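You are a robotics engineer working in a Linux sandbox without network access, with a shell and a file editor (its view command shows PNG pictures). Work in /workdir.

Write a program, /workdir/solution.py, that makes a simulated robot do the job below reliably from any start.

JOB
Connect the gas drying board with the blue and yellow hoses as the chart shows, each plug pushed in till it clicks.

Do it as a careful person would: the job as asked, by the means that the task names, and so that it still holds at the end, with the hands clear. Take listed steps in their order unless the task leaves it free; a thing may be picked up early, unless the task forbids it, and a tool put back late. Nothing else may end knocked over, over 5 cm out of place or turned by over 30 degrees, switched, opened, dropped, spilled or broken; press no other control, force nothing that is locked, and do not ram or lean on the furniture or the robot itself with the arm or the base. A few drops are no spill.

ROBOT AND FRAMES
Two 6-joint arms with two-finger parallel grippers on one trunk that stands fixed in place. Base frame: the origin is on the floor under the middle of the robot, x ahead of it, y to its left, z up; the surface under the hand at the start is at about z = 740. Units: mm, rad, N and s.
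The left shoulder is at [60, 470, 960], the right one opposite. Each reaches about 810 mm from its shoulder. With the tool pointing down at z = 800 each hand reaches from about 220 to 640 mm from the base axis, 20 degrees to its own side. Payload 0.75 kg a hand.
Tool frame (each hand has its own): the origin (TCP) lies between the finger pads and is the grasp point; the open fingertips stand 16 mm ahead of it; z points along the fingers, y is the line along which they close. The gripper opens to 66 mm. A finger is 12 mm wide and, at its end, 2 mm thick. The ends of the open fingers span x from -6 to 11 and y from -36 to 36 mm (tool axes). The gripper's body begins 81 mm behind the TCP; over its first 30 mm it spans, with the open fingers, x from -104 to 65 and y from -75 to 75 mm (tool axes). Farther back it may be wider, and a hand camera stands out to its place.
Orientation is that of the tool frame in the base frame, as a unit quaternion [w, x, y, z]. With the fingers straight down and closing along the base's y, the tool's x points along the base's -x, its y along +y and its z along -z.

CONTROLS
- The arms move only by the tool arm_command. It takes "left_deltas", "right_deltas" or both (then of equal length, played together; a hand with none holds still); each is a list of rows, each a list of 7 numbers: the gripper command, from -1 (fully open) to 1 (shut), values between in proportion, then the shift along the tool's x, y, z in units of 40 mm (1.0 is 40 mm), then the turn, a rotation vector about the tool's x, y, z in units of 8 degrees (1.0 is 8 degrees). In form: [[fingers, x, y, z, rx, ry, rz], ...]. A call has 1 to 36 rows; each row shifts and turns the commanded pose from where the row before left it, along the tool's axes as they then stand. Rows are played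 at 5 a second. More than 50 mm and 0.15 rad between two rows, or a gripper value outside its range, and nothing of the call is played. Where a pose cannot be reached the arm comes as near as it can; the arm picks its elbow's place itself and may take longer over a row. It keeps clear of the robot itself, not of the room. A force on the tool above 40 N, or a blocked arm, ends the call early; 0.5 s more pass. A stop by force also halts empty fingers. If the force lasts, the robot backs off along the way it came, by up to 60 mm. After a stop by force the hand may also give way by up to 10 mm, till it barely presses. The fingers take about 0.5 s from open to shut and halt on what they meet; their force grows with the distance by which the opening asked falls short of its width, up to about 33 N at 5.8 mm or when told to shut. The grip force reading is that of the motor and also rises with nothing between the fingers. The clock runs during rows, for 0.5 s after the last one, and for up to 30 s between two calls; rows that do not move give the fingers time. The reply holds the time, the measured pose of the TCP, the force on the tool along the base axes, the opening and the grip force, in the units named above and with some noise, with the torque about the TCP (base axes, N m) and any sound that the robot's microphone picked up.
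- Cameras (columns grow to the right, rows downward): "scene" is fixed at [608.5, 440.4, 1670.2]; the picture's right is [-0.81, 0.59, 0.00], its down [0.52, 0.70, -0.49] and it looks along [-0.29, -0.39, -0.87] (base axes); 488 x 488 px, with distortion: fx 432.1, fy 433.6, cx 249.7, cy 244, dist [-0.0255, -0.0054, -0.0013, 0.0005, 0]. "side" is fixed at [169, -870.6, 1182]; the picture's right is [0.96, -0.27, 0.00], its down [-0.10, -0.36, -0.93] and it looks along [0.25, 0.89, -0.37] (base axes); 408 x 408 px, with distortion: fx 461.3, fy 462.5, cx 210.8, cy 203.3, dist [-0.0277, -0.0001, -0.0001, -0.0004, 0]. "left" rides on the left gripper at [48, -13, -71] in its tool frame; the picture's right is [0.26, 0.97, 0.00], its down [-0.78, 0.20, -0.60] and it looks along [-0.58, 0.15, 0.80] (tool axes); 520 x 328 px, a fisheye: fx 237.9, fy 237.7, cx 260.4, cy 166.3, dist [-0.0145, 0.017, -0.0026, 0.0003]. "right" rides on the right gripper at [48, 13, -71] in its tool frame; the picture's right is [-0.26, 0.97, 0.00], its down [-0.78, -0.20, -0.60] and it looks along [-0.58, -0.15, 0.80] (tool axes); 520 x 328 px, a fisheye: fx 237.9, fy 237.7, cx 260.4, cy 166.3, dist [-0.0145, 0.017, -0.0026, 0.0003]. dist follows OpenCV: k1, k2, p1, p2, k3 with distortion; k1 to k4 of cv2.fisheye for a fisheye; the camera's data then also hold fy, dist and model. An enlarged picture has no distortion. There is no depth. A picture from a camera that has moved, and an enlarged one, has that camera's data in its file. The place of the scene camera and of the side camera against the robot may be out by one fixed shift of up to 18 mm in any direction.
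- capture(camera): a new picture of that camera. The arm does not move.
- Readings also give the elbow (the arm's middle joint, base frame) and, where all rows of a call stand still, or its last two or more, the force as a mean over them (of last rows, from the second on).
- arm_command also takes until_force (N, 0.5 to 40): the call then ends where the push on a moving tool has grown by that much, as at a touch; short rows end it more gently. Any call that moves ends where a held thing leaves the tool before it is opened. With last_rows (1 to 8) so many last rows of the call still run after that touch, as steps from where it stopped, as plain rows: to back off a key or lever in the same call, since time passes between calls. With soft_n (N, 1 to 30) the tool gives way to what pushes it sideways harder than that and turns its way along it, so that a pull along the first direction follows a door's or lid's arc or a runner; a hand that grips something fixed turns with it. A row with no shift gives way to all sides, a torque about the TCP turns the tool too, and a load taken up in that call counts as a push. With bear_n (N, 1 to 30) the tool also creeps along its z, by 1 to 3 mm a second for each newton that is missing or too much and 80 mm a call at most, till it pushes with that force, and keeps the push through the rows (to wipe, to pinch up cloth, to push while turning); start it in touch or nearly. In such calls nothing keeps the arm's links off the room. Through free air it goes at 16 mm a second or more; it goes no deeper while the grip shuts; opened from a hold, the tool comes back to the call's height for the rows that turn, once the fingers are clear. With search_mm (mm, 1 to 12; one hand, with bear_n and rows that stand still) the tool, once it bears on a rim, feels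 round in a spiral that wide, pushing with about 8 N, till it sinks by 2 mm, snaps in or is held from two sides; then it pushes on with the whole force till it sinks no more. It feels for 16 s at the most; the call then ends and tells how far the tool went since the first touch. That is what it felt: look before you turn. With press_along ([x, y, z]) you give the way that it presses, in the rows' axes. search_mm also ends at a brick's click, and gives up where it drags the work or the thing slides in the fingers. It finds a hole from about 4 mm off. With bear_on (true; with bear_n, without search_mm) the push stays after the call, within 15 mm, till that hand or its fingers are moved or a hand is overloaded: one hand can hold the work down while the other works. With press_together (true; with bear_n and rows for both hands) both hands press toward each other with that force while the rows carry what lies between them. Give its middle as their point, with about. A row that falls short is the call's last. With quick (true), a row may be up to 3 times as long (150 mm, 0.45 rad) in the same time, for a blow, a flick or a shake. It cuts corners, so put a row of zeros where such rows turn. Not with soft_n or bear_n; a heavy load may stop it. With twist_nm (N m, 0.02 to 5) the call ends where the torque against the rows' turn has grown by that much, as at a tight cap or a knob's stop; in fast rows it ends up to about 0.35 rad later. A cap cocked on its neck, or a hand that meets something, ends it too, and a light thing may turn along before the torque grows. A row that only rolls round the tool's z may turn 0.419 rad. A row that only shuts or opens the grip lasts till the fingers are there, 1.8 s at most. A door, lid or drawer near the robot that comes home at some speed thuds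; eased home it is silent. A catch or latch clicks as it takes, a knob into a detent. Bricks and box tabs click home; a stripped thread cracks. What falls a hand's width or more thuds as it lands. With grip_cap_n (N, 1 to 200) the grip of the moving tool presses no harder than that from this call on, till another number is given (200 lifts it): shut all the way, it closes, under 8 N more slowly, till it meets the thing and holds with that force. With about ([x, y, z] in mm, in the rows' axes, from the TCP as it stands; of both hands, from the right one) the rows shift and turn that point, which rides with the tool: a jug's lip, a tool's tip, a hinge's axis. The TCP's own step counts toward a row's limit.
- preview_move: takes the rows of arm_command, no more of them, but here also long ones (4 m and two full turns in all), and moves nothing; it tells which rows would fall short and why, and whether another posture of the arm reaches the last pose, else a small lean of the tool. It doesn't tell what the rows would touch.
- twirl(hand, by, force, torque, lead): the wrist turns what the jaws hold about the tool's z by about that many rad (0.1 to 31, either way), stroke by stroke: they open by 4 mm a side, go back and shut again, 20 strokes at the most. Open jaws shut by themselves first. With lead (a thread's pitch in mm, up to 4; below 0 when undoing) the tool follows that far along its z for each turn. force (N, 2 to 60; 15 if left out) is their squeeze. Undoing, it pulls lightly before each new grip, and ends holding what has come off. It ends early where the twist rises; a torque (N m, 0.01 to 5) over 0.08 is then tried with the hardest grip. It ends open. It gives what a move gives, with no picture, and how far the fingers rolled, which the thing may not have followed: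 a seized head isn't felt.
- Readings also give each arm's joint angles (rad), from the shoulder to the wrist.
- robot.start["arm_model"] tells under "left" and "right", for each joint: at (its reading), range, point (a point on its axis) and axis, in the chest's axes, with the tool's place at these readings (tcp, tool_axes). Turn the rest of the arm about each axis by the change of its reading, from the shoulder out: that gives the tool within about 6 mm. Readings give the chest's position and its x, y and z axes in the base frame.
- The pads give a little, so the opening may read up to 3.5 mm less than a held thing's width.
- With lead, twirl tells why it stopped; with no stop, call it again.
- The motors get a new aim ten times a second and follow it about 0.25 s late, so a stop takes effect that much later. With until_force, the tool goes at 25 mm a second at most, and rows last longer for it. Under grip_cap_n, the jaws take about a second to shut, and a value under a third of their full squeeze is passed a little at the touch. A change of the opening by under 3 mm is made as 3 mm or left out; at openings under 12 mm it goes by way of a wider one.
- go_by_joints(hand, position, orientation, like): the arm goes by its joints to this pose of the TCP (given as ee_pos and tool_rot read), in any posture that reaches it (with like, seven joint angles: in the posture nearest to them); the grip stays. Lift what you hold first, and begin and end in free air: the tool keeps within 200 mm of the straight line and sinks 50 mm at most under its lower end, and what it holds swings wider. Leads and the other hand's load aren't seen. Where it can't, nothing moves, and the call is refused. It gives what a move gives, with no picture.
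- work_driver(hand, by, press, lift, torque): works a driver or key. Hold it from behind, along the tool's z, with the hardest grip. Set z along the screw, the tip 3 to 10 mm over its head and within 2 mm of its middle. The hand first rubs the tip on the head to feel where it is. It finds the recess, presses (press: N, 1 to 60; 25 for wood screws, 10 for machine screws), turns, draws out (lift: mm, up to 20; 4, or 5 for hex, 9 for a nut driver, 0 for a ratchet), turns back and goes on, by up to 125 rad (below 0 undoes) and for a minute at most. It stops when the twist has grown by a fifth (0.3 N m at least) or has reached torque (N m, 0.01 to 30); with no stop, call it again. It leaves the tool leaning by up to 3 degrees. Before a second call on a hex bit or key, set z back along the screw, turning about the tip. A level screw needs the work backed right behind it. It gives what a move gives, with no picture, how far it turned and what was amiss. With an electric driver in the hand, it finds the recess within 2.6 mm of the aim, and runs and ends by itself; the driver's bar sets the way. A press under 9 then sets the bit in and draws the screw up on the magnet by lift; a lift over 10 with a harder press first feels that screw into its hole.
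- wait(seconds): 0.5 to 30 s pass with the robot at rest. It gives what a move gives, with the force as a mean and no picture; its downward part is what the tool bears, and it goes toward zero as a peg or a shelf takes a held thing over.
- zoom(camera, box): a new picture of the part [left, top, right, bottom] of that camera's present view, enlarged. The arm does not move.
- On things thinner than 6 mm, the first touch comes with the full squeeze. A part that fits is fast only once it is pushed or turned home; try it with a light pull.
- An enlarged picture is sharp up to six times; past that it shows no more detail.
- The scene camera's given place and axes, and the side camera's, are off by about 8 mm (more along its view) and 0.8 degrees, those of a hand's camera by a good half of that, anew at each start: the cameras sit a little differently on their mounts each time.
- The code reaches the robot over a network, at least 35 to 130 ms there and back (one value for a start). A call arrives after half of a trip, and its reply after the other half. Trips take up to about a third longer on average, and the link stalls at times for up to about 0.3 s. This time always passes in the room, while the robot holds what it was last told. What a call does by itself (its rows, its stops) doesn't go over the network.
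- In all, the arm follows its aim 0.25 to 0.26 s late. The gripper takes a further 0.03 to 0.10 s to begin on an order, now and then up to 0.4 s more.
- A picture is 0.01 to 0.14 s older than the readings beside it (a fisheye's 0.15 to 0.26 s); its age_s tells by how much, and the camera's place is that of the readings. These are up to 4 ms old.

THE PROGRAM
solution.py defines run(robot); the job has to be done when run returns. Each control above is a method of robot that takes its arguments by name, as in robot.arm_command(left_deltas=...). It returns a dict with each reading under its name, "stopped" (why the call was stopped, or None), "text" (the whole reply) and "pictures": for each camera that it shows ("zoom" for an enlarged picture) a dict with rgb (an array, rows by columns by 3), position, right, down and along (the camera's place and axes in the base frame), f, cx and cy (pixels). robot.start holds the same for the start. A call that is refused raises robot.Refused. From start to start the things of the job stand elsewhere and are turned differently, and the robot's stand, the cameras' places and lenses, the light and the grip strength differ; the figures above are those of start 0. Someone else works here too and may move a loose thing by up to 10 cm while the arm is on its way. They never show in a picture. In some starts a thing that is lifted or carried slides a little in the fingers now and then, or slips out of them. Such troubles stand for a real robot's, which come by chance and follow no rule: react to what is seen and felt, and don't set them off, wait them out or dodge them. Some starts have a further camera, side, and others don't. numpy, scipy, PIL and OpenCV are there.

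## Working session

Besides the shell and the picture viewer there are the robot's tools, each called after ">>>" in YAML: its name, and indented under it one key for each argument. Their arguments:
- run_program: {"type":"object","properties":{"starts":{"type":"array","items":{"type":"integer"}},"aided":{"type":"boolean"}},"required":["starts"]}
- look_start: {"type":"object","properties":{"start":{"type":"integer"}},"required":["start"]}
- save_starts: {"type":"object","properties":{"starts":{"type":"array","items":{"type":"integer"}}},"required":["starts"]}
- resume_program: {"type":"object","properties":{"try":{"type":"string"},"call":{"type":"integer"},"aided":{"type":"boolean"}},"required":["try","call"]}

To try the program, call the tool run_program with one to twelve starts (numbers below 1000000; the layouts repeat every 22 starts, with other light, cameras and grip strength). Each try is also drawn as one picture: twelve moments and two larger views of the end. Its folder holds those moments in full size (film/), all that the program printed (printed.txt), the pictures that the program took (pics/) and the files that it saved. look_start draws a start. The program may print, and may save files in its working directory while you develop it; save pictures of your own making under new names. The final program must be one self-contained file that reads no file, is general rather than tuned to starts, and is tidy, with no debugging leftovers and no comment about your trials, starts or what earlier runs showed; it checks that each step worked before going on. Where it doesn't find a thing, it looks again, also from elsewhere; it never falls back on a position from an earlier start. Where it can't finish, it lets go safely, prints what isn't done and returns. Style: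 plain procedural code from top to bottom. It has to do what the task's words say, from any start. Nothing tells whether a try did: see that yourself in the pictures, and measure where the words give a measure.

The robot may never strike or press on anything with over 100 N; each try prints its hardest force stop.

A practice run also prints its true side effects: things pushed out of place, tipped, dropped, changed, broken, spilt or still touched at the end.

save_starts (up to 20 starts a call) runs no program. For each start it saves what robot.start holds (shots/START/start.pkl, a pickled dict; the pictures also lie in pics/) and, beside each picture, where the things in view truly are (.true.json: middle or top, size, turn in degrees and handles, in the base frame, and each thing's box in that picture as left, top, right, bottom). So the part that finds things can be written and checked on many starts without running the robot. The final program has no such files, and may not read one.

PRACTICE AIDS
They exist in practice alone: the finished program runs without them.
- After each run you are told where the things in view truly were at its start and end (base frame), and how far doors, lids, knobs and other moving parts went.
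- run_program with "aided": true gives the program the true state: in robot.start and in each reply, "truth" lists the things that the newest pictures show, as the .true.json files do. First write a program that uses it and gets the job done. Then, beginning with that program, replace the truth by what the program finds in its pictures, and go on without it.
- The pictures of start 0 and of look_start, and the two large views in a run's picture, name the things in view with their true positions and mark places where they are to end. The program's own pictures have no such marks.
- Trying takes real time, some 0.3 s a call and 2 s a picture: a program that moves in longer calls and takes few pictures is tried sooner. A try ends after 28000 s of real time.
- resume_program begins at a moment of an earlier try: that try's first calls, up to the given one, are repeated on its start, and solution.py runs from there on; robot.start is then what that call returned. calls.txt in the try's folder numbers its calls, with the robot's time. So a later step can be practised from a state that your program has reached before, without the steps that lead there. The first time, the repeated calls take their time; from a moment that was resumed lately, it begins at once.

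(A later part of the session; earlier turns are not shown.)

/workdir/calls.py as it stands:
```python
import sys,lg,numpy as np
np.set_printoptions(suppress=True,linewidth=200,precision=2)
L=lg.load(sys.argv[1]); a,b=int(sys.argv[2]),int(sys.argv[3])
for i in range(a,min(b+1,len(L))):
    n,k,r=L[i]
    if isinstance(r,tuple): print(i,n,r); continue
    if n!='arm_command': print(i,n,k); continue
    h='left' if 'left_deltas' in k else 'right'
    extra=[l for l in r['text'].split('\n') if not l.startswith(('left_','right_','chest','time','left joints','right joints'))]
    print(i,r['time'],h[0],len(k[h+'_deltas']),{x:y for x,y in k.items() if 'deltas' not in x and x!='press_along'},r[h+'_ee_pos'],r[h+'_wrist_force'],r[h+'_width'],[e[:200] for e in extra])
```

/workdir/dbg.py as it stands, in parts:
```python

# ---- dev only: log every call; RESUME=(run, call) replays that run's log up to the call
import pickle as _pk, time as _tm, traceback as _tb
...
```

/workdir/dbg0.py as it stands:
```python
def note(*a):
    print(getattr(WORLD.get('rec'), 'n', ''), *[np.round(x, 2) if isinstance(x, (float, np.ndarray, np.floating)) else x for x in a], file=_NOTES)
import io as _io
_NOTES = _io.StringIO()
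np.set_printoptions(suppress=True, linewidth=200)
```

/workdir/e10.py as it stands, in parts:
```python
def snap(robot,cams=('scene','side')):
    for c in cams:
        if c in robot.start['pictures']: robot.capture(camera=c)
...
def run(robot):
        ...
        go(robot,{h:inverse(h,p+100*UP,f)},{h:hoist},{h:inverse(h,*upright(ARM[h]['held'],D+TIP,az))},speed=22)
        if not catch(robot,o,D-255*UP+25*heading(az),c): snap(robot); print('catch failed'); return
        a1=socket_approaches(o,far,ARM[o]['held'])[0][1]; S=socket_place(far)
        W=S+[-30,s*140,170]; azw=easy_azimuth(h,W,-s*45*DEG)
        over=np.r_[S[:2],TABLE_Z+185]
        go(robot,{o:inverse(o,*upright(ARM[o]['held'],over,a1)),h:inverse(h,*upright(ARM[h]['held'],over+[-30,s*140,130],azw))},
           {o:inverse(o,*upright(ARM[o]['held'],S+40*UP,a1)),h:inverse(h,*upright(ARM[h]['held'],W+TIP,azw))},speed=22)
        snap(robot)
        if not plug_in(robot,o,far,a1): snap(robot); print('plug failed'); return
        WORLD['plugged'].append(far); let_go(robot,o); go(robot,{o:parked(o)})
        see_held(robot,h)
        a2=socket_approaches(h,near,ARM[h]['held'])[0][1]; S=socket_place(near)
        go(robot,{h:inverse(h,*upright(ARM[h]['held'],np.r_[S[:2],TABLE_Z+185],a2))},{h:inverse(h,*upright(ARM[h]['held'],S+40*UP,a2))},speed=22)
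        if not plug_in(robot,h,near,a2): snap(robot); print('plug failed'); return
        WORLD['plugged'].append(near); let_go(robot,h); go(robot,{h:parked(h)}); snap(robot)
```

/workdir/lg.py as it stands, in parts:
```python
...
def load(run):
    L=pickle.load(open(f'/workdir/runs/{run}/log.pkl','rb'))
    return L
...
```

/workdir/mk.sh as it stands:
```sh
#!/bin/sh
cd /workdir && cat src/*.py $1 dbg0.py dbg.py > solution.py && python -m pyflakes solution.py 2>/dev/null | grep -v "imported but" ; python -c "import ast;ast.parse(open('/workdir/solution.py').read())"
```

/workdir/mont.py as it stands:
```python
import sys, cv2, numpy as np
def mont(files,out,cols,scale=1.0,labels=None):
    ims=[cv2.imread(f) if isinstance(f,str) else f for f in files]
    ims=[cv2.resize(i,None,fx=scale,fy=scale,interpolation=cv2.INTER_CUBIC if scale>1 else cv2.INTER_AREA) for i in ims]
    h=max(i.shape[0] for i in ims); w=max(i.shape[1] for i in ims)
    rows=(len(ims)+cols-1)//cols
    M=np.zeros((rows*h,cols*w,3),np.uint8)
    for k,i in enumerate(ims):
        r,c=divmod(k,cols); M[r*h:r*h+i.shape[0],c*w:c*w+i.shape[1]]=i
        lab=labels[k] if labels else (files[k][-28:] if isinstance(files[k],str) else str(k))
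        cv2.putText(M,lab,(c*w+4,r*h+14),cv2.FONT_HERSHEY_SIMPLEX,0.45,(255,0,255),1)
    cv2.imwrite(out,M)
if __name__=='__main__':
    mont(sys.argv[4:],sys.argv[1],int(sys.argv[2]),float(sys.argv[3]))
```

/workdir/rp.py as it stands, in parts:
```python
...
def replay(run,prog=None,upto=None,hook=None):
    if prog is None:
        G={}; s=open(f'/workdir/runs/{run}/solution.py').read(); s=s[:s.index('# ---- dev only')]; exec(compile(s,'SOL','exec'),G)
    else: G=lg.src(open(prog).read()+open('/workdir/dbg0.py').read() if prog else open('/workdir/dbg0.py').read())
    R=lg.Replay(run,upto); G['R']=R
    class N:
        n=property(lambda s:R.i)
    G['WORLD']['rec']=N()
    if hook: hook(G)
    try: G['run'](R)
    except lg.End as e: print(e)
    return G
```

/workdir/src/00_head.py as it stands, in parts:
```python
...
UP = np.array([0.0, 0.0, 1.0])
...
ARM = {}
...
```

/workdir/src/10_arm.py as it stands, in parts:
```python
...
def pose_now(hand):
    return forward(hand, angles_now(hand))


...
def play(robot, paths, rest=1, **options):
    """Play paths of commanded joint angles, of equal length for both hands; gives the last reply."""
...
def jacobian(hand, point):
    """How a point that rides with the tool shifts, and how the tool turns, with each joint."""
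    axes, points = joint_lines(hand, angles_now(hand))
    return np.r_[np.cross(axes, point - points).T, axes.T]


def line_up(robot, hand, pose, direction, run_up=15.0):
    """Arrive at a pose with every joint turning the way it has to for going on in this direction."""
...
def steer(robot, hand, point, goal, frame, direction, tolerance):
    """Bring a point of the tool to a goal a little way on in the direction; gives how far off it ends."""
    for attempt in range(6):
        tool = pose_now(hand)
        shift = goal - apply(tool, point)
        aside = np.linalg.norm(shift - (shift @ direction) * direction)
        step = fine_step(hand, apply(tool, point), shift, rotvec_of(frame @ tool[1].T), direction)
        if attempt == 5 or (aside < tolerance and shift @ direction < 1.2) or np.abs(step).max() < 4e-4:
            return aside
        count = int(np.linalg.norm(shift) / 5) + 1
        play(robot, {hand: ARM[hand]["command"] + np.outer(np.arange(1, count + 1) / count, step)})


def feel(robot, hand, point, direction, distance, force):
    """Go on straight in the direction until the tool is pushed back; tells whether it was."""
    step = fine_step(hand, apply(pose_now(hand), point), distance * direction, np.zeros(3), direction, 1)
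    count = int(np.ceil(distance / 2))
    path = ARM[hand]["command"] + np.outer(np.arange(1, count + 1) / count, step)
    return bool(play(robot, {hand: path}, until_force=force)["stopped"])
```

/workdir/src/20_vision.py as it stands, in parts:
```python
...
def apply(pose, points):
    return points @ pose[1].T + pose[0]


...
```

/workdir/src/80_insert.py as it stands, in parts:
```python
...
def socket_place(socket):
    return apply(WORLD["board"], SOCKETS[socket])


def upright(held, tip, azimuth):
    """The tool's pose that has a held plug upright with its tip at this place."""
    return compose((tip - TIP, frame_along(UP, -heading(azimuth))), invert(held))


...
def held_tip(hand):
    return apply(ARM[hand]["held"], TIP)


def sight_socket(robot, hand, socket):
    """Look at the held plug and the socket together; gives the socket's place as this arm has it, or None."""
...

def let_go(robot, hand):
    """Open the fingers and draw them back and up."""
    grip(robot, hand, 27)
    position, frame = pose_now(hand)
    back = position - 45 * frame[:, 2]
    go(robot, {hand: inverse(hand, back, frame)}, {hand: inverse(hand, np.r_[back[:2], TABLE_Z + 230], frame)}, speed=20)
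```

```bash
cd /workdir && cat e10.py - > e11.py <<'EOF'
RESUME=('017_start0',89)
STIFFNESS = np.array([70, 160, 240, 45, 60, 8.0]) * 1000
_ph=press_home
def press_home(robot,hand,force,**k):
    if robot.n<RESUME[1]: return _ph(robot,hand,force,**k)
    t0=apply(pose_now(hand),held_tip(hand)); aside=np.zeros(3)
    for force in (6,10,14,18,22,26,30,34):
        point=apply(pose_now(hand),held_tip(hand))
        goal=ARM[hand]['read']+jacobian(hand,point)[:3].T@(aside-force*UP)/STIFFNESS
        path=np.linspace(ARM[hand]['command'],goal,4)[1:]
        r=play(robot,{hand:path},rest=3)
        note('push',force,aside,ARM[hand]['force'],apply(pose_now(hand),held_tip(hand))-t0,r.get('heard'),r['stopped'],(goal-ARM[hand]['read'])*1000)
        aside+=0.5*ARM[hand]['force']*[1,1,0]
        if r.get('heard'): break
    play(robot,{hand:[ARM[hand]['read']]},rest=2)
    return bool(r.get('heard'))
EOF
./mk.sh e11.py
```

```text
(no output)
```

>>> resume_program:
  try: "runs/017_start0"
  call: 89

```text
start 0: the program crashed; ended at 147 s after 0 calls; force stops 0; side effects: gb blue2 hose a is still touched; picture: runs/019_start0/film.png
truly, at the start (base frame, mm): blue gas hose middle [354.0, 364.0, 743.0]; blue hose plug middle [314.0, 275.0, 747.0], turned 163.0 degrees; blue hose plug middle [353.0, 266.0, 747.0], turned -8.0 degrees; blue gas hose middle [346.0, -362.0, 743.0]; blue hose plug middle [312.0, -270.0, 747.0], turned 12.0 degrees; blue hose plug middle [351.0, -264.0, 747.0], turned -175.0 degrees; blue gas hose middle [534.0, 353.0, 743.0]; blue hose plug middle [498.0, 261.0, 747.0], turned 165.0 degrees; blue hose plug middle [538.0, 255.0, 747.0], turned -5.0 degrees; blue gas hose middle [554.0, -400.0, 743.0]; blue hose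 plug middle [528.0, -305.0, 747.0], turned 6.0 degrees; blue hose plug middle [568.0, -303.0, 747.0], turned -180.0 degrees; blue gas hose middle [631.0, 327.0, 743.0]; blue hose plug middle [600.0, 234.0, 747.0], turned 169.0 degrees; blue hose plug middle [640.0, 229.0, 747.0], turned -2.0 degrees; yellow gas hose middle [455.0, 349.0, 743.0]
truly, at the end (base frame, mm): blue gas hose middle [354.0, 364.0, 743.0]; blue hose plug middle [314.0, 275.0, 747.0], turned 163.0 degrees; blue hose plug middle [353.0, 266.0, 747.0], turned -8.0 degrees; blue gas hose middle [346.0, -362.0, 743.0]; blue hose plug middle [312.0, -270.0, 747.0], turned 12.0 degrees; blue hose plug middle [351.0, -264.0, 747.0], turned -175.0 degrees; blue gas hose middle [529.0, -21.0, 882.0]; blue hose plug middle [504.0, 53.0, 864.0], turned 173.0 degrees; blue hose plug middle [486.0, -111.0, 855.0], turned -18.0 degrees; blue gas hose middle [554.0, -400.0, 743.0]; blue hose plug middle [528.0, -305.0, 747.0], turned 6.0 degrees; blue hose plug middle [568.0, -303.0, 747.0], turned -180.0 degrees; blue gas hose middle [631.0, 327.0, 743.0]; blue hose plug middle [600.0, 234.0, 747.0], turned 169.0 degrees; blue hose plug middle [640.0, 229.0, 747.0], turned -2.0 degrees; yellow gas hose middle [455.0, 349.0, 743.0]
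Traceback (most recent call last):
  File "solution.py", line 1283, in run
    try: _run(r)
         ~~~~^^^
  File "solution.py", line 1216, in run
    if not catch(robot,o,D-255*UP+25*heading(az),c): snap(robot); print('catch failed'); return
           ~~~~~^^^^^^^^^^^^^^^^^^^^^^^^^^^^^^^^^^^
  File "solution.py", line 1117, in catch
    steer(robot, hand, GRIP[0], plug[0], hanging_grasp(plug, azimuth)[1], heading(azimuth), 1.2)
    ~~~~~^^^^^^^^^^^^^^^^^^^^^^^^^^^^^^^^^^^^^^^^^^^^^^^^^^^^^^^^^^^^^^^^^^^^^^^^^^^^^^^^^^^^^^^
  File "solution.py", line 345, in steer
    play(robot, {hand: ARM[hand]["command"] + np.outer(np.arange(1, count + 1) / count, step)})
    ~~~~^^^^^^^^^^^^^^^^^^^^^^^^^^^^^^^^^^^^^^^^^^^^^^^^^^^^^^^^^^^^^^^^^^^^^^^^^^^^^^^^^^^^^^^
  File "solution.py", line 241, in play
    reply = take_readings(robot.arm_command(**rows, **options))
                          ~~~~~~~~~~~~~~~~~^^^^^^^^^^^^^^^^^^^
  File "solution.py", line 1273, in f
    assert m == n, (s.n, m, n)
           ^^^^^^
AssertionError: (53, 'zoom', 'arm_command')
```

```bash
cd /workdir && cat > mkr.sh <<'EOF'
#!/bin/sh
# mkr.sh run call patch.py : the run's own code + patch, resumed
cd /workdir && python - "$@" <<'PY'
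import sys
run,call,patch=sys.argv[1:4]
s=open(f'runs/{run}/solution.py').read(); s=s[:s.index('# ---- dev only')]
open('solution.py','w').write(s+f"\nRESUME=('{run}',{call})\n"+open(patch).read()+open('dbg.py').read())
PY
EOF
chmod +x mkr.sh; sed -n '/^STIFFNESS/,$p' e11.py > p1.py; ./mkr.sh 017_start0 89 p1.py
```

```text
(no output)
```

>>> resume_program:
  try: "runs/017_start0"
  call: 89

```text
start 0: the program crashed; ended at 162 s after 6 calls; force stops 0; side effects: gb blue2 hose a is still touched; picture: runs/020_start0/film.png
truly, at the start (base frame, mm): blue gas hose middle [354.0, 364.0, 743.0]; blue hose plug middle [314.0, 275.0, 747.0], turned 163.0 degrees; blue hose plug middle [353.0, 266.0, 747.0], turned -8.0 degrees; blue gas hose middle [346.0, -362.0, 743.0]; blue hose plug middle [312.0, -270.0, 747.0], turned 12.0 degrees; blue hose plug middle [351.0, -264.0, 747.0], turned -175.0 degrees; blue gas hose middle [534.0, 353.0, 743.0]; blue hose plug middle [498.0, 261.0, 747.0], turned 165.0 degrees; blue hose plug middle [538.0, 255.0, 747.0], turned -5.0 degrees; blue gas hose middle [554.0, -400.0, 743.0]; blue hose plug middle [528.0, -305.0, 747.0], turned 6.0 degrees; blue hose plug middle [568.0, -303.0, 747.0], turned -180.0 degrees; blue gas hose middle [631.0, 327.0, 743.0]; blue hose plug middle [600.0, 234.0, 747.0], turned 169.0 degrees; blue hose plug middle [640.0, 229.0, 747.0], turned -2.0 degrees; yellow gas hose middle [455.0, 349.0, 743.0]
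truly, at the end (base frame, mm): blue gas hose middle [354.0, 364.0, 743.0]; blue hose plug middle [314.0, 275.0, 747.0], turned 163.0 degrees; blue hose plug middle [353.0, 266.0, 747.0], turned -8.0 degrees; blue gas hose middle [346.0, -362.0, 743.0]; blue hose plug middle [312.0, -270.0, 747.0], turned 12.0 degrees; blue hose plug middle [351.0, -264.0, 747.0], turned -175.0 degrees; blue gas hose middle [530.0, -21.0, 876.0]; blue hose plug middle [504.0, 54.0, 855.0], turned 172.0 degrees; blue hose plug middle [486.0, -111.0, 855.0], turned -18.0 degrees; blue gas hose middle [554.0, -400.0, 743.0]; blue hose plug middle [528.0, -305.0, 747.0], turned 6.0 degrees; blue hose plug middle [568.0, -303.0, 747.0], turned -180.0 degrees; blue gas hose middle [631.0, 327.0, 743.0]; blue hose plug middle [600.0, 234.0, 747.0], turned 169.0 degrees; blue hose plug middle [640.0, 229.0, 747.0], turned -2.0 degrees; yellow gas hose middle [455.0, 349.0, 743.0]
Traceback (most recent call last):
  File "solution.py", line 1285, in run
    try: _run(r)
         ~~~~^^^
  File "solution.py", line 1228, in run
    if not plug_in(robot,h,near,a2): snap(robot); print('plug failed'); return
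           ~~~~~~~^^^^^^^^^^^^^^^^^
  File "solution.py", line 1183, in plug_in
    clicked = press_home(robot, hand, 18, search_mm=4)
  File "solution.py", line 1251, in press_home
    play(robot,{hand:[ARM[hand]['read']]},rest=2)
    ~~~~^^^^^^^^^^^^^^^^^^^^^^^^^^^^^^^^^^^^^^^^^
  File "solution.py", line 241, in play
    reply = take_readings(robot.arm_command(**rows, **options))
                          ~~~~~~~~~~~~~~~~~^^^^^^^^^^^^^^^^^^^
  File "solution.py", line 1278, in f
    try: x = getattr(s._r, n)(**k)
             ~~~~~~~~~~~~~~~~^^^^^
Refused: row 1 steps farther than a row can; nothing moved
```

```bash
cd /workdir && tail -6 runs/020_start0/notes.txt
```

```text
89 felt True [-0.02 -0.34 -3.65] [-0.1  0.8  0.1]
90 push 6 [0. 0. 0.] [-0.03  1.77  5.47] [-0.66 -0.33 -0.4 ] None None [ 1.   22.12 14.93 -8.41 -3.36 17.32]
91 push 10 [-0.02  0.88  0.  ] [ 3.13 -1.84  9.58] [-0.17 -0.5  -2.35] None None [-1.47 32.41 28.87 -8.29 -1.45 25.85]
92 push 14 [ 1.55 -0.04  0.  ] [-1.35  2.99 16.23] [-0.3  -0.23 -5.15] None None [-5.96 45.   31.64 -2.83 -6.75 37.13]
93 push 18 [0.88 1.46 0.  ] [-3.4   5.01 23.66] [-0.27 -0.29 -5.13] None None [-12.36  66.01  36.65  16.28  -4.74  18.49]
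94 push 22 [-0.82  3.96  0.  ] [-1.52  4.93 27.13] [-1.25  0.33 -9.5 ] snap None [-18.05  77.17  44.62  28.96   3.75   3.85]
```

```bash
cd /workdir && python - <<'EOF'
s=open('src/80_insert.py').read()
a=s.index('def press_home'); b=s.index('def let_go')
s=s[:a]+'''STIFFNESS = np.array([70, 160, 240, 45, 60, 8]) * 1000.0


def command(robot, hand, angles, rest=3):
    """Take the command straight to these joint readings, wherever the arm itself gets."""
    count = int(np.abs(angles - ARM[hand]["command"]).max() / 0.012) + 1
    return play(robot, {hand: np.linspace(ARM[hand]["command"], angles, count + 1)[1:]}, rest)


def bear(robot, hand, force):
    """Bend the soft joints so that the held plug pushes with this force."""
    torques = jacobian(hand, apply(pose_now(hand), held_tip(hand)))[:3].T @ force
    return command(robot, hand, ARM[hand]["read"] + torques / STIFFNESS)


def press_home(robot, hand, place):
    """Push the held plug straight down, harder and harder while it is in the hole; tells whether it clicked."""
    aside, clicked = np.zeros(3), False
    for force in (6, 9, 14, 19, 23, 27, 30, 33, 36):
        reply = bear(robot, hand, aside - force * UP)
        aside += 0.5 * ARM[hand]["force"] * [1, 1, 0]
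        clicked = "snap" in str(reply.get("heard"))
        tip = apply(pose_now(hand), held_tip(hand)) - place
        note("push", force, ARM[hand]["force"], tip, reply.get("heard"), reply["stopped"])
        if clicked or reply["stopped"] or (force > 6 and tip[2] > -3.5):
            break
    command(robot, hand, ARM[hand]["read"])
    return clicked


def plug_in(robot, hand, socket, azimuth):
    """Bring the held plug down into a socket from above it; tells whether it clicked."""
    line_up(robot, hand, upright(ARM[hand]["held"], socket_place(socket) + 13 * UP, azimuth), -UP)
    for height in (8, 3):
        place = sight_socket(robot, hand, socket)
        if place is None:
            return False
        frame = upright(ARM[hand]["held"], place, azimuth)[1]
        note("steer", steer(robot, hand, held_tip(hand), place + height * UP, frame, -UP, 0.6))
    touched = feel(robot, hand, held_tip(hand), -UP, 12, 7)
    note("felt", touched, apply(pose_now(hand), held_tip(hand)) - place, ARM[hand]["force"])
    clicked = press_home(robot, hand, place)
    sight_socket(robot, hand, socket)
    return clicked


'''+s[b:]
open('src/80_insert.py','w').write(s)
s=open('src/10_arm.py').read()
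s=s.replace('''        if attempt == 5 or (aside < tolerance and shift @ direction < 1.2) or np.abs(step).max() < 4e-4:
            return aside
''','''        ahead = shift @ direction
        if attempt == 5 or ahead < -1 or (aside < tolerance and ahead < 1.5) or np.abs(step).max() < 4e-4:
            return aside
        step *= 0.85
''')
open('src/10_arm.py','w').write(s)
s=open('e10.py').read()
s=s.replace("if not plug_in(robot,o,far,a1):","if not any(plug_in(robot,o,far,a1) for _ in range(3)):").replace("if not plug_in(robot,h,near,a2):","if not any(plug_in(robot,h,near,a2) for _ in range(3)):").replace("        snap(robot)\n        if not any","        if not any")
open('e10.py','w').write(s)
EOF
./mk.sh e10.py
```

```text
(no output)
```

>>> run_program:
  starts: [0,12,18]

```text
start 0: the program ran to its end; ended at 85 s after 52 calls; force stops 0; side effects: gb blue2 hose a is still touched; picture: runs/021_start0/film.png
truly, at the start (base frame, mm): blue gas hose middle [354.0, 364.0, 743.0]; blue hose plug middle [314.0, 275.0, 747.0], turned 163.0 degrees; blue hose plug middle [353.0, 266.0, 747.0], turned -8.0 degrees; blue gas hose middle [346.0, -362.0, 743.0]; blue hose plug middle [312.0, -270.0, 747.0], turned 12.0 degrees; blue hose plug middle [351.0, -264.0, 747.0], turned -175.0 degrees; blue gas hose middle [534.0, 353.0, 743.0]; blue hose plug middle [498.0, 261.0, 747.0], turned 165.0 degrees; blue hose plug middle [538.0, 255.0, 747.0], turned -5.0 degrees; blue gas hose middle [554.0, -400.0, 743.0]; blue hose plug middle [528.0, -305.0, 747.0], turned 6.0 degrees; blue hose plug middle [568.0, -303.0, 747.0], turned -180.0 degrees; blue gas hose middle [631.0, 327.0, 743.0]; blue hose plug middle [600.0, 234.0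, 747.0], turned 169.0 degrees; blue hose plug middle [640.0, 229.0, 747.0], turned -2.0 degrees; yellow gas hose middle [455.0, 349.0, 743.0]
truly, at the end (base frame, mm): blue gas hose middle [354.0, 364.0, 743.0]; blue hose plug middle [314.0, 275.0, 747.0], turned 163.0 degrees; blue hose plug middle [353.0, 266.0, 747.0], turned -8.0 degrees; blue gas hose middle [346.0, -362.0, 743.0]; blue hose plug middle [312.0, -270.0, 747.0], turned 12.0 degrees; blue hose plug middle [351.0, -264.0, 747.0], turned -175.0 degrees; blue gas hose middle [423.0, 17.0, 1124.0]; blue hose plug middle [389.0, 11.0, 1200.0], turned 135.0 degrees; blue hose plug middle [437.0, 3.0, 958.0], turned 15.0 degrees; blue gas hose middle [554.0, -400.0, 743.0]; blue hose plug middle [528.0, -305.0, 747.0], turned 6.0 degrees; blue hose plug middle [568.0, -303.0, 747.0], turned -180.0 degrees; blue gas hose middle [631.0, 327.0, 743.0]; blue hose plug middle [600.0, 234.0, 747.0], turned 169.0 degrees; blue hose plug middle [640.0, 229.0, 747.0], turned -2.0 degrees; yellow gas hose middle [453.0, 350.0, 743.0]
catch failed

start 12: the program ran to its end; ended at 590 s after 343 calls; force stops 7, the hardest at 40 N; side effects: gb blue0 hose b is still touched; picture: runs/021_start12/film.png
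truly, at the start (base frame, mm): blue gas hose middle [327.0, 285.0, 743.0]; blue hose plug middle [315.0, 188.0, 747.0], turned 180.0 degrees; blue hose plug middle [355.0, 191.0, 747.0], turned 9.0 degrees; blue gas hose middle [348.0, -348.0, 743.0]; blue hose plug middle [303.0, -260.0, 747.0], turned -169.0 degrees; blue hose plug middle [347.0, -249.0, 747.0], turned -174.0 degrees; blue gas hose middle [525.0, 324.0, 745.0]; blue hose plug middle [502.0, 229.0, 747.0], turned -11.0 degrees; blue hose plug middle [539.0, 228.0, 747.0], turned -3.0 degrees; blue gas hose middle [465.0, -354.0, 743.0]; blue hose plug middle [507.0, -265.0, 747.0], turned -34.0 degrees; blue hose plug middle [539.0, -289.0, 747.0], turned 140.0 degrees; blue gas hose middle [664.0, 342.0, 743.0]; blue hose plug middle [603.0, 265.0, 747.0], turned 148.0 degrees; blue hose plug middle [638.0, 247.0, 747.0], turned -23.0 degrees; yellow gas hose middle [484.0, 303.0, 743.0]
truly, at the end (base frame, mm): blue gas hose middle [521.0, 21.0, 862.0]; blue hose plug middle [435.0, -8.0, 800.0], turned 15.0 degrees; blue hose plug middle [526.0, 77.0, 856.0], turned 175.0 degrees; blue gas hose middle [307.0, -349.0, 743.0]; blue hose plug middle [302.0, -255.0, 747.0], turned -13.0 degrees; blue hose plug middle [345.0, -253.0, 747.0], turned 167.0 degrees; blue gas hose middle [551.0, -28.0, 869.0]; blue hose plug middle [526.0, 44.0, 855.0], turned -174.0 degrees; blue hose plug middle [521.0, -122.0, 855.0], turned -19.0 degrees; blue gas hose middle [498.0, -134.0, 860.0]; blue hose plug middle [519.0, -156.0, 855.0], turned 3.0 degrees; blue hose plug middle [433.0, -64.0, 800.0], turned 180.0 degrees; blue gas hose middle [664.0, 342.0, 743.0]; blue hose plug middle [603.0, 265.0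, 747.0], turned 148.0 degrees; blue hose plug middle [638.0, 247.0, 747.0], turned -23.0 degrees; yellow gas hose middle [480.0, 302.0, 743.0]
plug failed

start 18: the program crashed; ended at 560 s after 344 calls; force stops 1, the hardest at 40 N; side effects: gb yellow5 hose b is still touched; picture: runs/021_start18/film.png
truly, at the start (base frame, mm): blue gas hose middle [311.0, 341.0, 743.0]; blue hose plug middle [263.0, 255.0, 747.0], turned 158.0 degrees; blue hose plug middle [301.0, 243.0, 747.0], turned -13.0 degrees; blue gas hose middle [302.0, -371.0, 743.0]; blue hose plug middle [268.0, -279.0, 747.0], turned 12.0 degrees; blue hose plug middle [307.0, -273.0, 747.0], turned -174.0 degrees; blue gas hose middle [435.0, 369.0, 744.0]; blue hose plug middle [440.0, 273.0, 747.0], turned 12.0 degrees; blue hose plug middle [474.0, 277.0, 747.0], turned 13.0 degrees; blue gas hose middle [445.0, -363.0, 743.0]; blue hose plug middle [457.0, -263.0, 747.0], turned -12.0 degrees; blue hose plug middle [493.0, -281.0, 747.0], turned 163.0 degrees; blue gas hose middle [608.0, 339.0, 743.0]; blue hose plug middle [556.0, 256.0, 747.0], turned 155.0 degrees; blue hose plug middle [593.0, 242.0, 747.0], turned -16.0 degrees; yellow gas hose middle [384.0, 369.0, 744.0]
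truly, at the end (base frame, mm): blue gas hose middle [311.0, 341.0, 743.0]; blue hose plug middle [263.0, 255.0, 747.0], turned 158.0 degrees; blue hose plug middle [301.0, 243.0, 747.0], turned -13.0 degrees; blue gas hose middle [313.0, -368.0, 743.0]; blue hose plug middle [268.0, -279.0, 747.0], turned -167.0 degrees; blue hose plug middle [308.0, -272.0, 747.0], turned -161.0 degrees; blue gas hose middle [485.0, 15.0, 882.0]; blue hose plug middle [437.0, 80.0, 855.0], turned -163.0 degrees; blue hose plug middle [460.0, -84.0, 855.0], turned -33.0 degrees; blue gas hose middle [411.0, -120.0, 860.0]; blue hose plug middle [465.0, -118.0, 855.0], turned 11.0 degrees; blue hose plug middle [363.0, -42.0, 800.0], turned 161.0 degrees; blue gas hose middle [414.0, 94.0, 857.0]; blue hose plug middle [433.0, 114.0, 855.0], turned -170.0 degrees; blue hose plug middle [355.0, 14.0, 800.0], turned 5.0 degrees; yellow gas hose middle [456.0, 294.0, 751.0]
Traceback (most recent call last):
  File "solution.py", line 1289, in run
    try: _run(r)
         ~~~~^^^
  File "solution.py", line 1238, in run
    go(robot,{h:inverse(h,p+100*UP,f)},{h:hoist},{h:inverse(h,*upright(ARM[h]['held'],D+TIP,az))},speed=22)
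    ~~^^^^^^^^^^^^^^^^^^^^^^^^^^^^^^^^^^^^^^^^^^^^^^^^^^^^^^^^^^^^^^^^^^^^^^^^^^^^^^^^^^^^^^^^^^^^^^^^^^^^^
  File "solution.py", line 290, in go
    goals = {hand: read_angles(hand, q) for hand, q in goals.items()}
                   ~~~~~~~~~~~^^^^^^^^^
  File "solution.py", line 187, in read_angles
    guess = guess + q - true_angles(hand, guess)
            ~~~~~~^~~
TypeError: unsupported operand type(s) for +: 'NoneType' and 'NoneType'
```

```bash
cd /workdir && tail -4 runs/021_start0/notes.txt; grep -E "=====|felt|snap|stopped|hanging" runs/021_start12/notes.txt | cut -c1-130;  grep -E "=====|felt|snap|stopped" runs/021_start18/notes.txt | cut -c1-130; tail -42 runs/021_start12/notes.txt | grep -v held | cut -c1-110
```

```text
46 hanging 1.27 0.66 [442.74   7.64 960.71] [0.06 0.06 1.  ]
48 hanging 1.31 0.75 [436.14   3.8  962.21] [0.01 0.05 1.  ]
50 hanging 1.27 0.31 [448.34   5.6  963.66] [-0.09  0.13  0.99]
50 hanging 0.74 0.16 [451.88   3.59 948.81] [-0.16  0.67  0.73]
28 ===== left blue SILICA OUT SIEVE IN
45 hanging 1.29 0.61 [449.08  -3.83 958.9 ] [0.04 0.05 1.  ]
47 hanging 1.3 0.79 [446.24  -5.37 957.94] [0.03 0.05 1.  ]
49 hanging 1.31 0.82 [445.88  -5.79 957.96] [0.02 0.04 1.  ]
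64 felt True [ 0.53 -1.28 -3.1 ] [ 1.  -0.3  0. ]
68 push 19 [ 1.32  0.69 22.12] [  0.24  -1.7  -12.18] snap None
85 felt True [ 0.83  0.83 -3.77] [-1.1  0.4  0.3]
89 push 19 [ 2.4  -2.4  29.04] [  0.97   1.65 -14.26] snap None
96 ===== right yellow OUTLET CELL CARBON OUT
113 hanging 1.19 0.67 [ 458.38  -39.31 1006.66] [-0.03 -0.03  1.  ]
115 hanging 1.31 0.73 [ 451.18  -36.43 1005.55] [-0.07 -0.03  1.  ]
117 hanging 1.3 0.81 [ 451.01  -36.28 1005.28] [-0.07 -0.03  1.  ]
135 felt True [ 1.04  0.27 -3.59] [ 1.9 -2.5  1. ]
140 push 23 [ 2.9 -5.4 -0.7] [  0.91   1.19 -12.5 ] None stopped in row 3 (left hand): the force on the tool passed its limit at 4
146 felt True [  1.24   0.47 -12.63] [-4.   6.3  0.6]
150 push 19 [-1.09  4.09 27.13] [  1.23   0.37 -13.47] snap None
171 felt True [ 1.15 -1.06 -2.62] [-0.6  0.4 -1.9]
175 push 19 [ 0.81 -1.   29.99] [  0.06  -2.52 -12.2 ] snap None
182 ===== right blue SIEVE OUT FILTER IN
199 hanging 1.3 0.62 [456.63 -21.6  955.9 ] [ 0.07 -0.04  1.  ]
201 hanging 1.31 0.78 [453.25 -20.9  956.09] [ 0.03 -0.04  1.  ]
203 hanging 1.31 0.74 [452.72 -20.81 956.09] [ 0.03 -0.04  1.  ]
218 felt True [-0.34  0.05 -5.32] [0.1 2.6 0.3]
222 push 19 [-1.54  5.64 27.36] [  0.72   2.   -13.91] snap None
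237 felt True [ 0.59 -0.37 -1.91] [ 4.3  4.  -1.5]
243 push 27 [ 0.   -0.47 35.2 ] [ -4.    -1.65 -11.91] snap None
250 ===== left blue SILICA IN METER OUT
267 hanging 1.21 0.61 [442.43  -0.85 956.47] [ 0.1  -0.05  0.99]
269 hanging 1.3 0.75 [439.21  -1.55 957.31] [ 0.08 -0.06  0.99]
271 hanging 1.29 0.83 [439.25  -1.03 957.4 ] [ 0.08 -0.06  0.99]
286 felt False [ 0.9  -0.16 -2.32] [-2.2 -2.   9.2]
292 push 27 [ 0.85 -1.61 31.82] [ -4.55  -1.68 -14.88] snap None
309 felt True [-0.34  0.21 -4.57] [-1.8  3.2  0.1]
315 push 27 [-1.6  3.1  0.9] [-0.09  0.9  -8.94] None stopped in row 3 (left hand): the force on the tool passed its limit at 40 N
321 felt True [ 0.61  0.07 -9.12] [-1.5  2.4 -0.1]
327 push 27 [-2.6  3.4  1.1] [  0.51  -0.19 -10.  ] None stopped in row 3 (left hand): the force on the tool passed its limit at 4
333 felt True [ -0.1   -0.09 -10.14] [-2.4  3.3  0.4]
339 push 27 [ 2.27 -0.54 41.48] [  0.27   0.89 -12.68] None stopped in row 4 (left hand): the force on the tool passed its limit a
28 ===== left blue SILICA OUT SIEVE IN
66 felt True [-0.45  0.01 -4.1 ] [-1.6 -0.9  0.5]
70 push 19 [-0.1  -2.3  27.25] [  0.32  -0.25 -12.39] snap None
85 felt True [ 0.83 -0.26 -3.84] [-1.   1.9 -0.4]
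88 push 14 [ 1.06  1.56 18.16] [  0.44   0.41 -13.4 ] snap None
95 ===== right yellow OUTLET CELL CARBON OUT
134 felt False [ 0.23 -0.54 -3.01] [-1.6  1.5  5.7]
138 push 19 [-3.56  8.3  33.32] [  1.04   0.27 -14.07] snap None
153 felt True [-0.03  0.01 -3.69] [ 0.3  0.4 -3.1]
157 push 19 [-3.16 -2.28 31.43] [ -0.05  -0.42 -13.  ] snap None
164 ===== right blue SIEVE OUT FILTER IN
197 felt True [ 1.45 -3.85 -0.32] [-0.7  3.   0.1]
209 felt True [-0.17  0.03 -4.32] [ 0.  -0.1  0.5]
214 push 23 [-1.62  8.49 39.52] [ 0.71  1.31 -7.87] None stopped in row 5 (left hand): the force on the tool passed its limit at 4
225 felt True [ 0.08 -0.29 -4.5 ] [ 1.4 -5.5 -1. ]
229 push 19 [ 1.24 -1.31 28.72] [  0.35   0.02 -14.02] snap None
250 felt True [ 0.16  0.32 -3.54] [ 0.6  1.3 -0.6]
255 push 23 [ 0.71 -2.45 29.49] [ -1.75  -0.92 -12.64] snap None
262 ===== left blue SILICA IN METER OUT
297 felt True [-0.22  0.5  -3.01] [ 0.5  1.  -0.5]
302 push 23 [ 1.54  0.72 33.43] [ -3.04  -2.21 -14.59] snap None
319 felt True [ 0.74  0.78 -4.13] [-0.8  2.1  1.2]
323 push 19 [ 0.11  2.3  25.62] [  0.15   0.36 -12.11] snap None
330 ===== left yellow AIR B CARBON IN
305 socket SILICA IN True [0.22 0.13 0.11] tip [-0.52  0.03  6.75]
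308 steer 1.21
309 felt True [-0.34  0.21 -4.57] [-1.8  3.2  0.1]
310 push 6 [-6.43  8.71  9.34] [ 0.19  0.43 -7.47] None None
311 push 9 [-4.78  3.09 17.3 ] [ 0.17  0.29 -7.69] None None
312 push 14 [-1.97  3.39 23.97] [ 0.45  1.5  -8.21] None None
313 push 19 [-3.3   5.53 31.59] [-0.33  0.8  -9.06] None None
314 push 23 [-1.6   4.43 37.7 ] [-0.16  1.23 -9.48] None None
315 push 27 [-1.6  3.1  0.9] [-0.09  0.9  -8.94] None stopped in row 3 (left hand): the force on the tool pass
317 socket SILICA IN True [ 0.13 -0.02  0.06] tip [ 0.76  0.78 -8.99]
319 socket SILICA IN True [-0.28  0.21  0.38] tip [ 0.45  0.21 -9.7 ]
319 steer 0.5
320 socket SILICA IN True [-0.23  0.18  0.35] tip [ 0.44  0.11 -9.7 ]
320 steer 0.46
321 felt True [ 0.61  0.07 -9.12] [-1.5  2.4 -0.1]
322 push 6 [-0.61  0.56  9.83] [ 0.21 -0.55 -9.7 ] None None
323 push 9 [-4.04  4.93 15.31] [ 0.65  0.27 -9.62] None None
324 push 14 [-1.13  3.33 22.72] [ 0.83  0.48 -9.18] None None
325 push 19 [ 0.18  1.25 29.3 ] [ 0.88  0.82 -9.52] None None
326 push 23 [ 2.69 -3.84 35.04] [ 1.27  0.87 -9.8 ] None None
327 push 27 [-2.6  3.4  1.1] [  0.51  -0.19 -10.  ] None stopped in row 3 (left hand): the force on the tool p
329 socket SILICA IN True [-0.05  0.07  0.12] tip [ 0.39 -0.01 -9.96]
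331 socket SILICA IN True [-0.32  0.18  0.33] tip [ 0.37  0.44 -9.65]
331 steer 0.57
332 socket SILICA IN True [-0.3   0.19  0.25] tip [ 0.28  0.35 -9.5 ]
332 steer 0.45
333 felt True [ -0.1   -0.09 -10.14] [-2.4  3.3  0.4]
334 push 6 [-1.41  2.25  9.72] [  0.31   0.28 -10.42] None None
335 push 9 [-2.65  3.95 13.76] [  0.46   0.28 -10.35] None None
336 push 14 [ 0.16 -0.43 22.06] [  0.63   0.56 -10.61] None None
337 push 19 [-2.02  5.36 29.48] [  0.78   1.46 -11.16] None None
338 push 23 [-0.34  1.47 35.03] [  0.29   1.17 -12.8 ] None None
339 push 27 [ 2.27 -0.54 41.48] [  0.27   0.89 -12.68] None stopped in row 4 (left hand): the force on the too
341 socket SILICA IN True [-0.37  0.21  0.16] tip [  0.76   0.9  -12.56]
```

View /workdir/runs/021_start12/film.png

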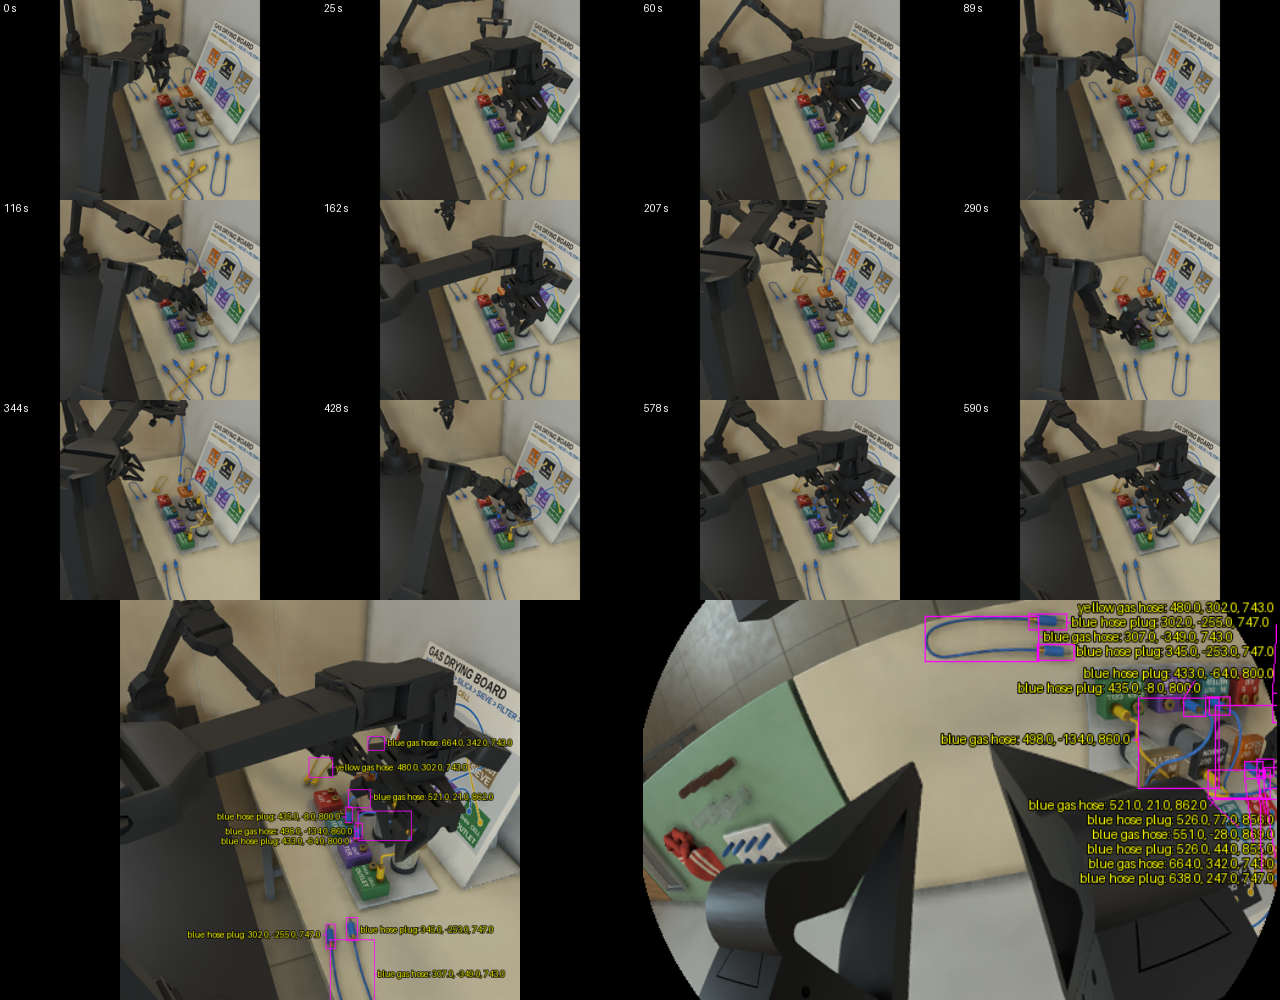

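```bash
cd /workdir && cat > pics.py <<'EOF'
"""pics.py out cols scale run:call run:call ... (call numbers)"""
import sys,lg,cv2,numpy as np
from mont import mont
ims=[];lab=[];C={}
for a in sys.argv[4:]:
    run,calls=a.split(':')
    L=C.setdefault(run,None) or lg.load(run); C[run]=L
    for c in calls.split(','):
        c=int(c)
        while not (isinstance(L[c][2],dict) and L[c][2]['pictures']): c+=1
        rgb=list(lg.dec(L[c][2])['pictures'].values())[0]['rgb']
        ims.append((255*(rgb[:,:,::-1]/255.)**0.75).astype(np.uint8)); lab.append(f'{run[4:]}:{c}')
mont(ims,sys.argv[1],int(sys.argv[2]),float(sys.argv[3]),lab)
EOF
python pics.py v/m.png 3 0.82 021_start12:305,317,341,142,144 021_start18:216 021_start0:50 021_start18:188,200; sed -n '/^12[5-9]/,/^152/p' runs/021_start12/notes.txt | cut -c1-120;  sed -n '/^18[5-9]/,/^216/p' runs/021_start18/notes.txt | grep -v held| cut -c1-120; python calls.py 021_start12 316 321
```

```text
127 held left 0.74 0.6 [ 0.32  0.25 -0.12] [-0.01 -0.    0.  ]
127 socket CARBON OUT True [-0.1   0.48  0.03] tip [ 5.24 -2.17 19.33]
130 steer 0.65
131 held left 0.75 0.58 [ 0.38  0.32 -0.06] [-0.01  0.   -0.  ]
131 socket CARBON OUT True [-0.05  0.17 -0.06] tip [-0.61  0.3   5.71]
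134 steer 1.12
135 felt True [ 1.04  0.27 -3.59] [ 1.9 -2.5  1. ]
136 push 6 [-12.49  16.4   11.15] [ 1.12  0.2  -6.93] None None
137 push 9 [-4.04  2.43 18.56] [ 0.62 -0.23 -9.  ] None None
138 push 14 [-5.06  4.96 29.27] [  1.13   0.53 -10.15] None None
139 push 19 [-4.44  8.63 35.45] [  1.54   1.51 -12.  ] None None
140 push 23 [ 2.9 -5.4 -0.7] [  0.91   1.19 -12.5 ] None stopped in row 3 (left hand): the force on the tool passed its 
142 held left 0.52 0.42 [-1.47 -0.05  0.26] [-0.01  0.   -0.  ]
142 socket CARBON OUT True [0.06 0.07 0.01] tip [  2.81   0.83 -11.99]
144 held left 0.58 0.44 [-1.11  0.06 -0.06] [ 0.   -0.01 -0.  ]
144 socket CARBON OUT True [-0.13  0.28  0.2 ] tip [  0.98   1.08 -12.62]
144 steer 1.46
145 held left 0.58 0.46 [-1.4   0.09 -0.03] [ 0.01 -0.01  0.  ]
145 socket CARBON OUT True [-0.1   0.24  0.2 ] tip [  1.12   0.82 -12.63]
145 steer 1.39
146 felt True [  1.24   0.47 -12.63] [-4.   6.3  0.6]
147 push 6 [ 0.46 -0.31  9.38] [  0.92   0.5  -12.99] None None
148 push 9 [-1.18  3.11 12.65] [  0.97   0.18 -12.09] None None
149 push 14 [ 0.13  1.33 19.44] [  1.89   0.99 -11.82] None None
150 push 19 [-1.09  4.09 27.13] [  1.23   0.37 -13.47] snap None
152 held left 0.58 0.45 [-2.63 -0.06 -0.02] [ 0.01 -0.02  0.  ]
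186 hanging 1.29 0.79 [396.53 -25.4  959.64] [-0.01 -0.09  1.  ]
193 socket FILTER IN True [-0.3 -0.1  0.6] tip [ 7.31 -1.48 11.58]
194 steer 4.98
195 socket FILTER IN True [-0.3  -0.32  0.63] tip [ 3.53 -3.26  6.05]
196 steer 3.21
197 felt True [ 1.45 -3.85 -0.32] [-0.7  3.   0.1]
198 push 6 [-5.73 14.67 13.32] [ 3.46 -5.79 -0.33] None None
199 push 9 [-1.46  1.57 17.33] [ 2.93 -6.19 -0.08] None None
201 socket FILTER IN True [-0.39 -0.37  0.4 ] tip [ 6.33 -9.09  3.68]
203 socket FILTER IN True [-0.17 -0.02  0.61] tip [ 5.32  0.15 14.58]
206 steer 2.57
207 socket FILTER IN True [-0.17 -0.38  0.23] tip [-0.37 -2.21  3.88]
208 steer 1.71
209 felt True [-0.17  0.03 -4.32] [ 0.  -0.1  0.5]
210 push 6 [-7.71 18.07 12.31] [ 0.35 -0.34 -6.52] None None
211 push 9 [-1.75  4.23 18.14] [-0.12 -0.22 -6.7 ] None None
212 push 14 [-1.08  5.12 26.4 ] [ 0.16  0.5  -6.68] None None
213 push 19 [ 0.35  1.38 32.83] [ 0.57  1.39 -7.56] None None
214 push 23 [-1.62  8.49 39.52] [ 0.71  1.31 -7.87] None stopped in row 5 (left hand): the force on the tool passed its 
316 557.2 l 4 {} [526.1, 86.2, 871.0] [0.0, 1.9, -0.8] 12.7 ['stops so far: 3, the hardest at 40 N']
317 zoom {'camera': 'left', 'box': [132, 0, 417, 134]}
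318 559.2 l 8 {} [527.3, 88.3, 871.5] [1.2, 0.2, -0.6] 12.7 ['stops so far: 4, the hardest at 40 N', 'stopped in row 4 (left hand): the force on the tool passed its limit at 40 N (the readings are from after the stop); the commanded pose is now the measured one']
319 zoom {'camera': 'left', 'box': [130, 0, 416, 136]}
320 zoom {'camera': 'left', 'box': [130, 0, 415, 136]}
321 562.0 l 7 {'until_force': 7} [527.4, 87.6, 871.6] [-1.5, 2.4, -0.1] 12.5 ['stops so far: 4, the hardest at 40 N', "stopped in row 5 (left hand): the force on the tool changed by as much as was asked; the commanded pose now lies on the row's line, as far along as the tool got"]
```

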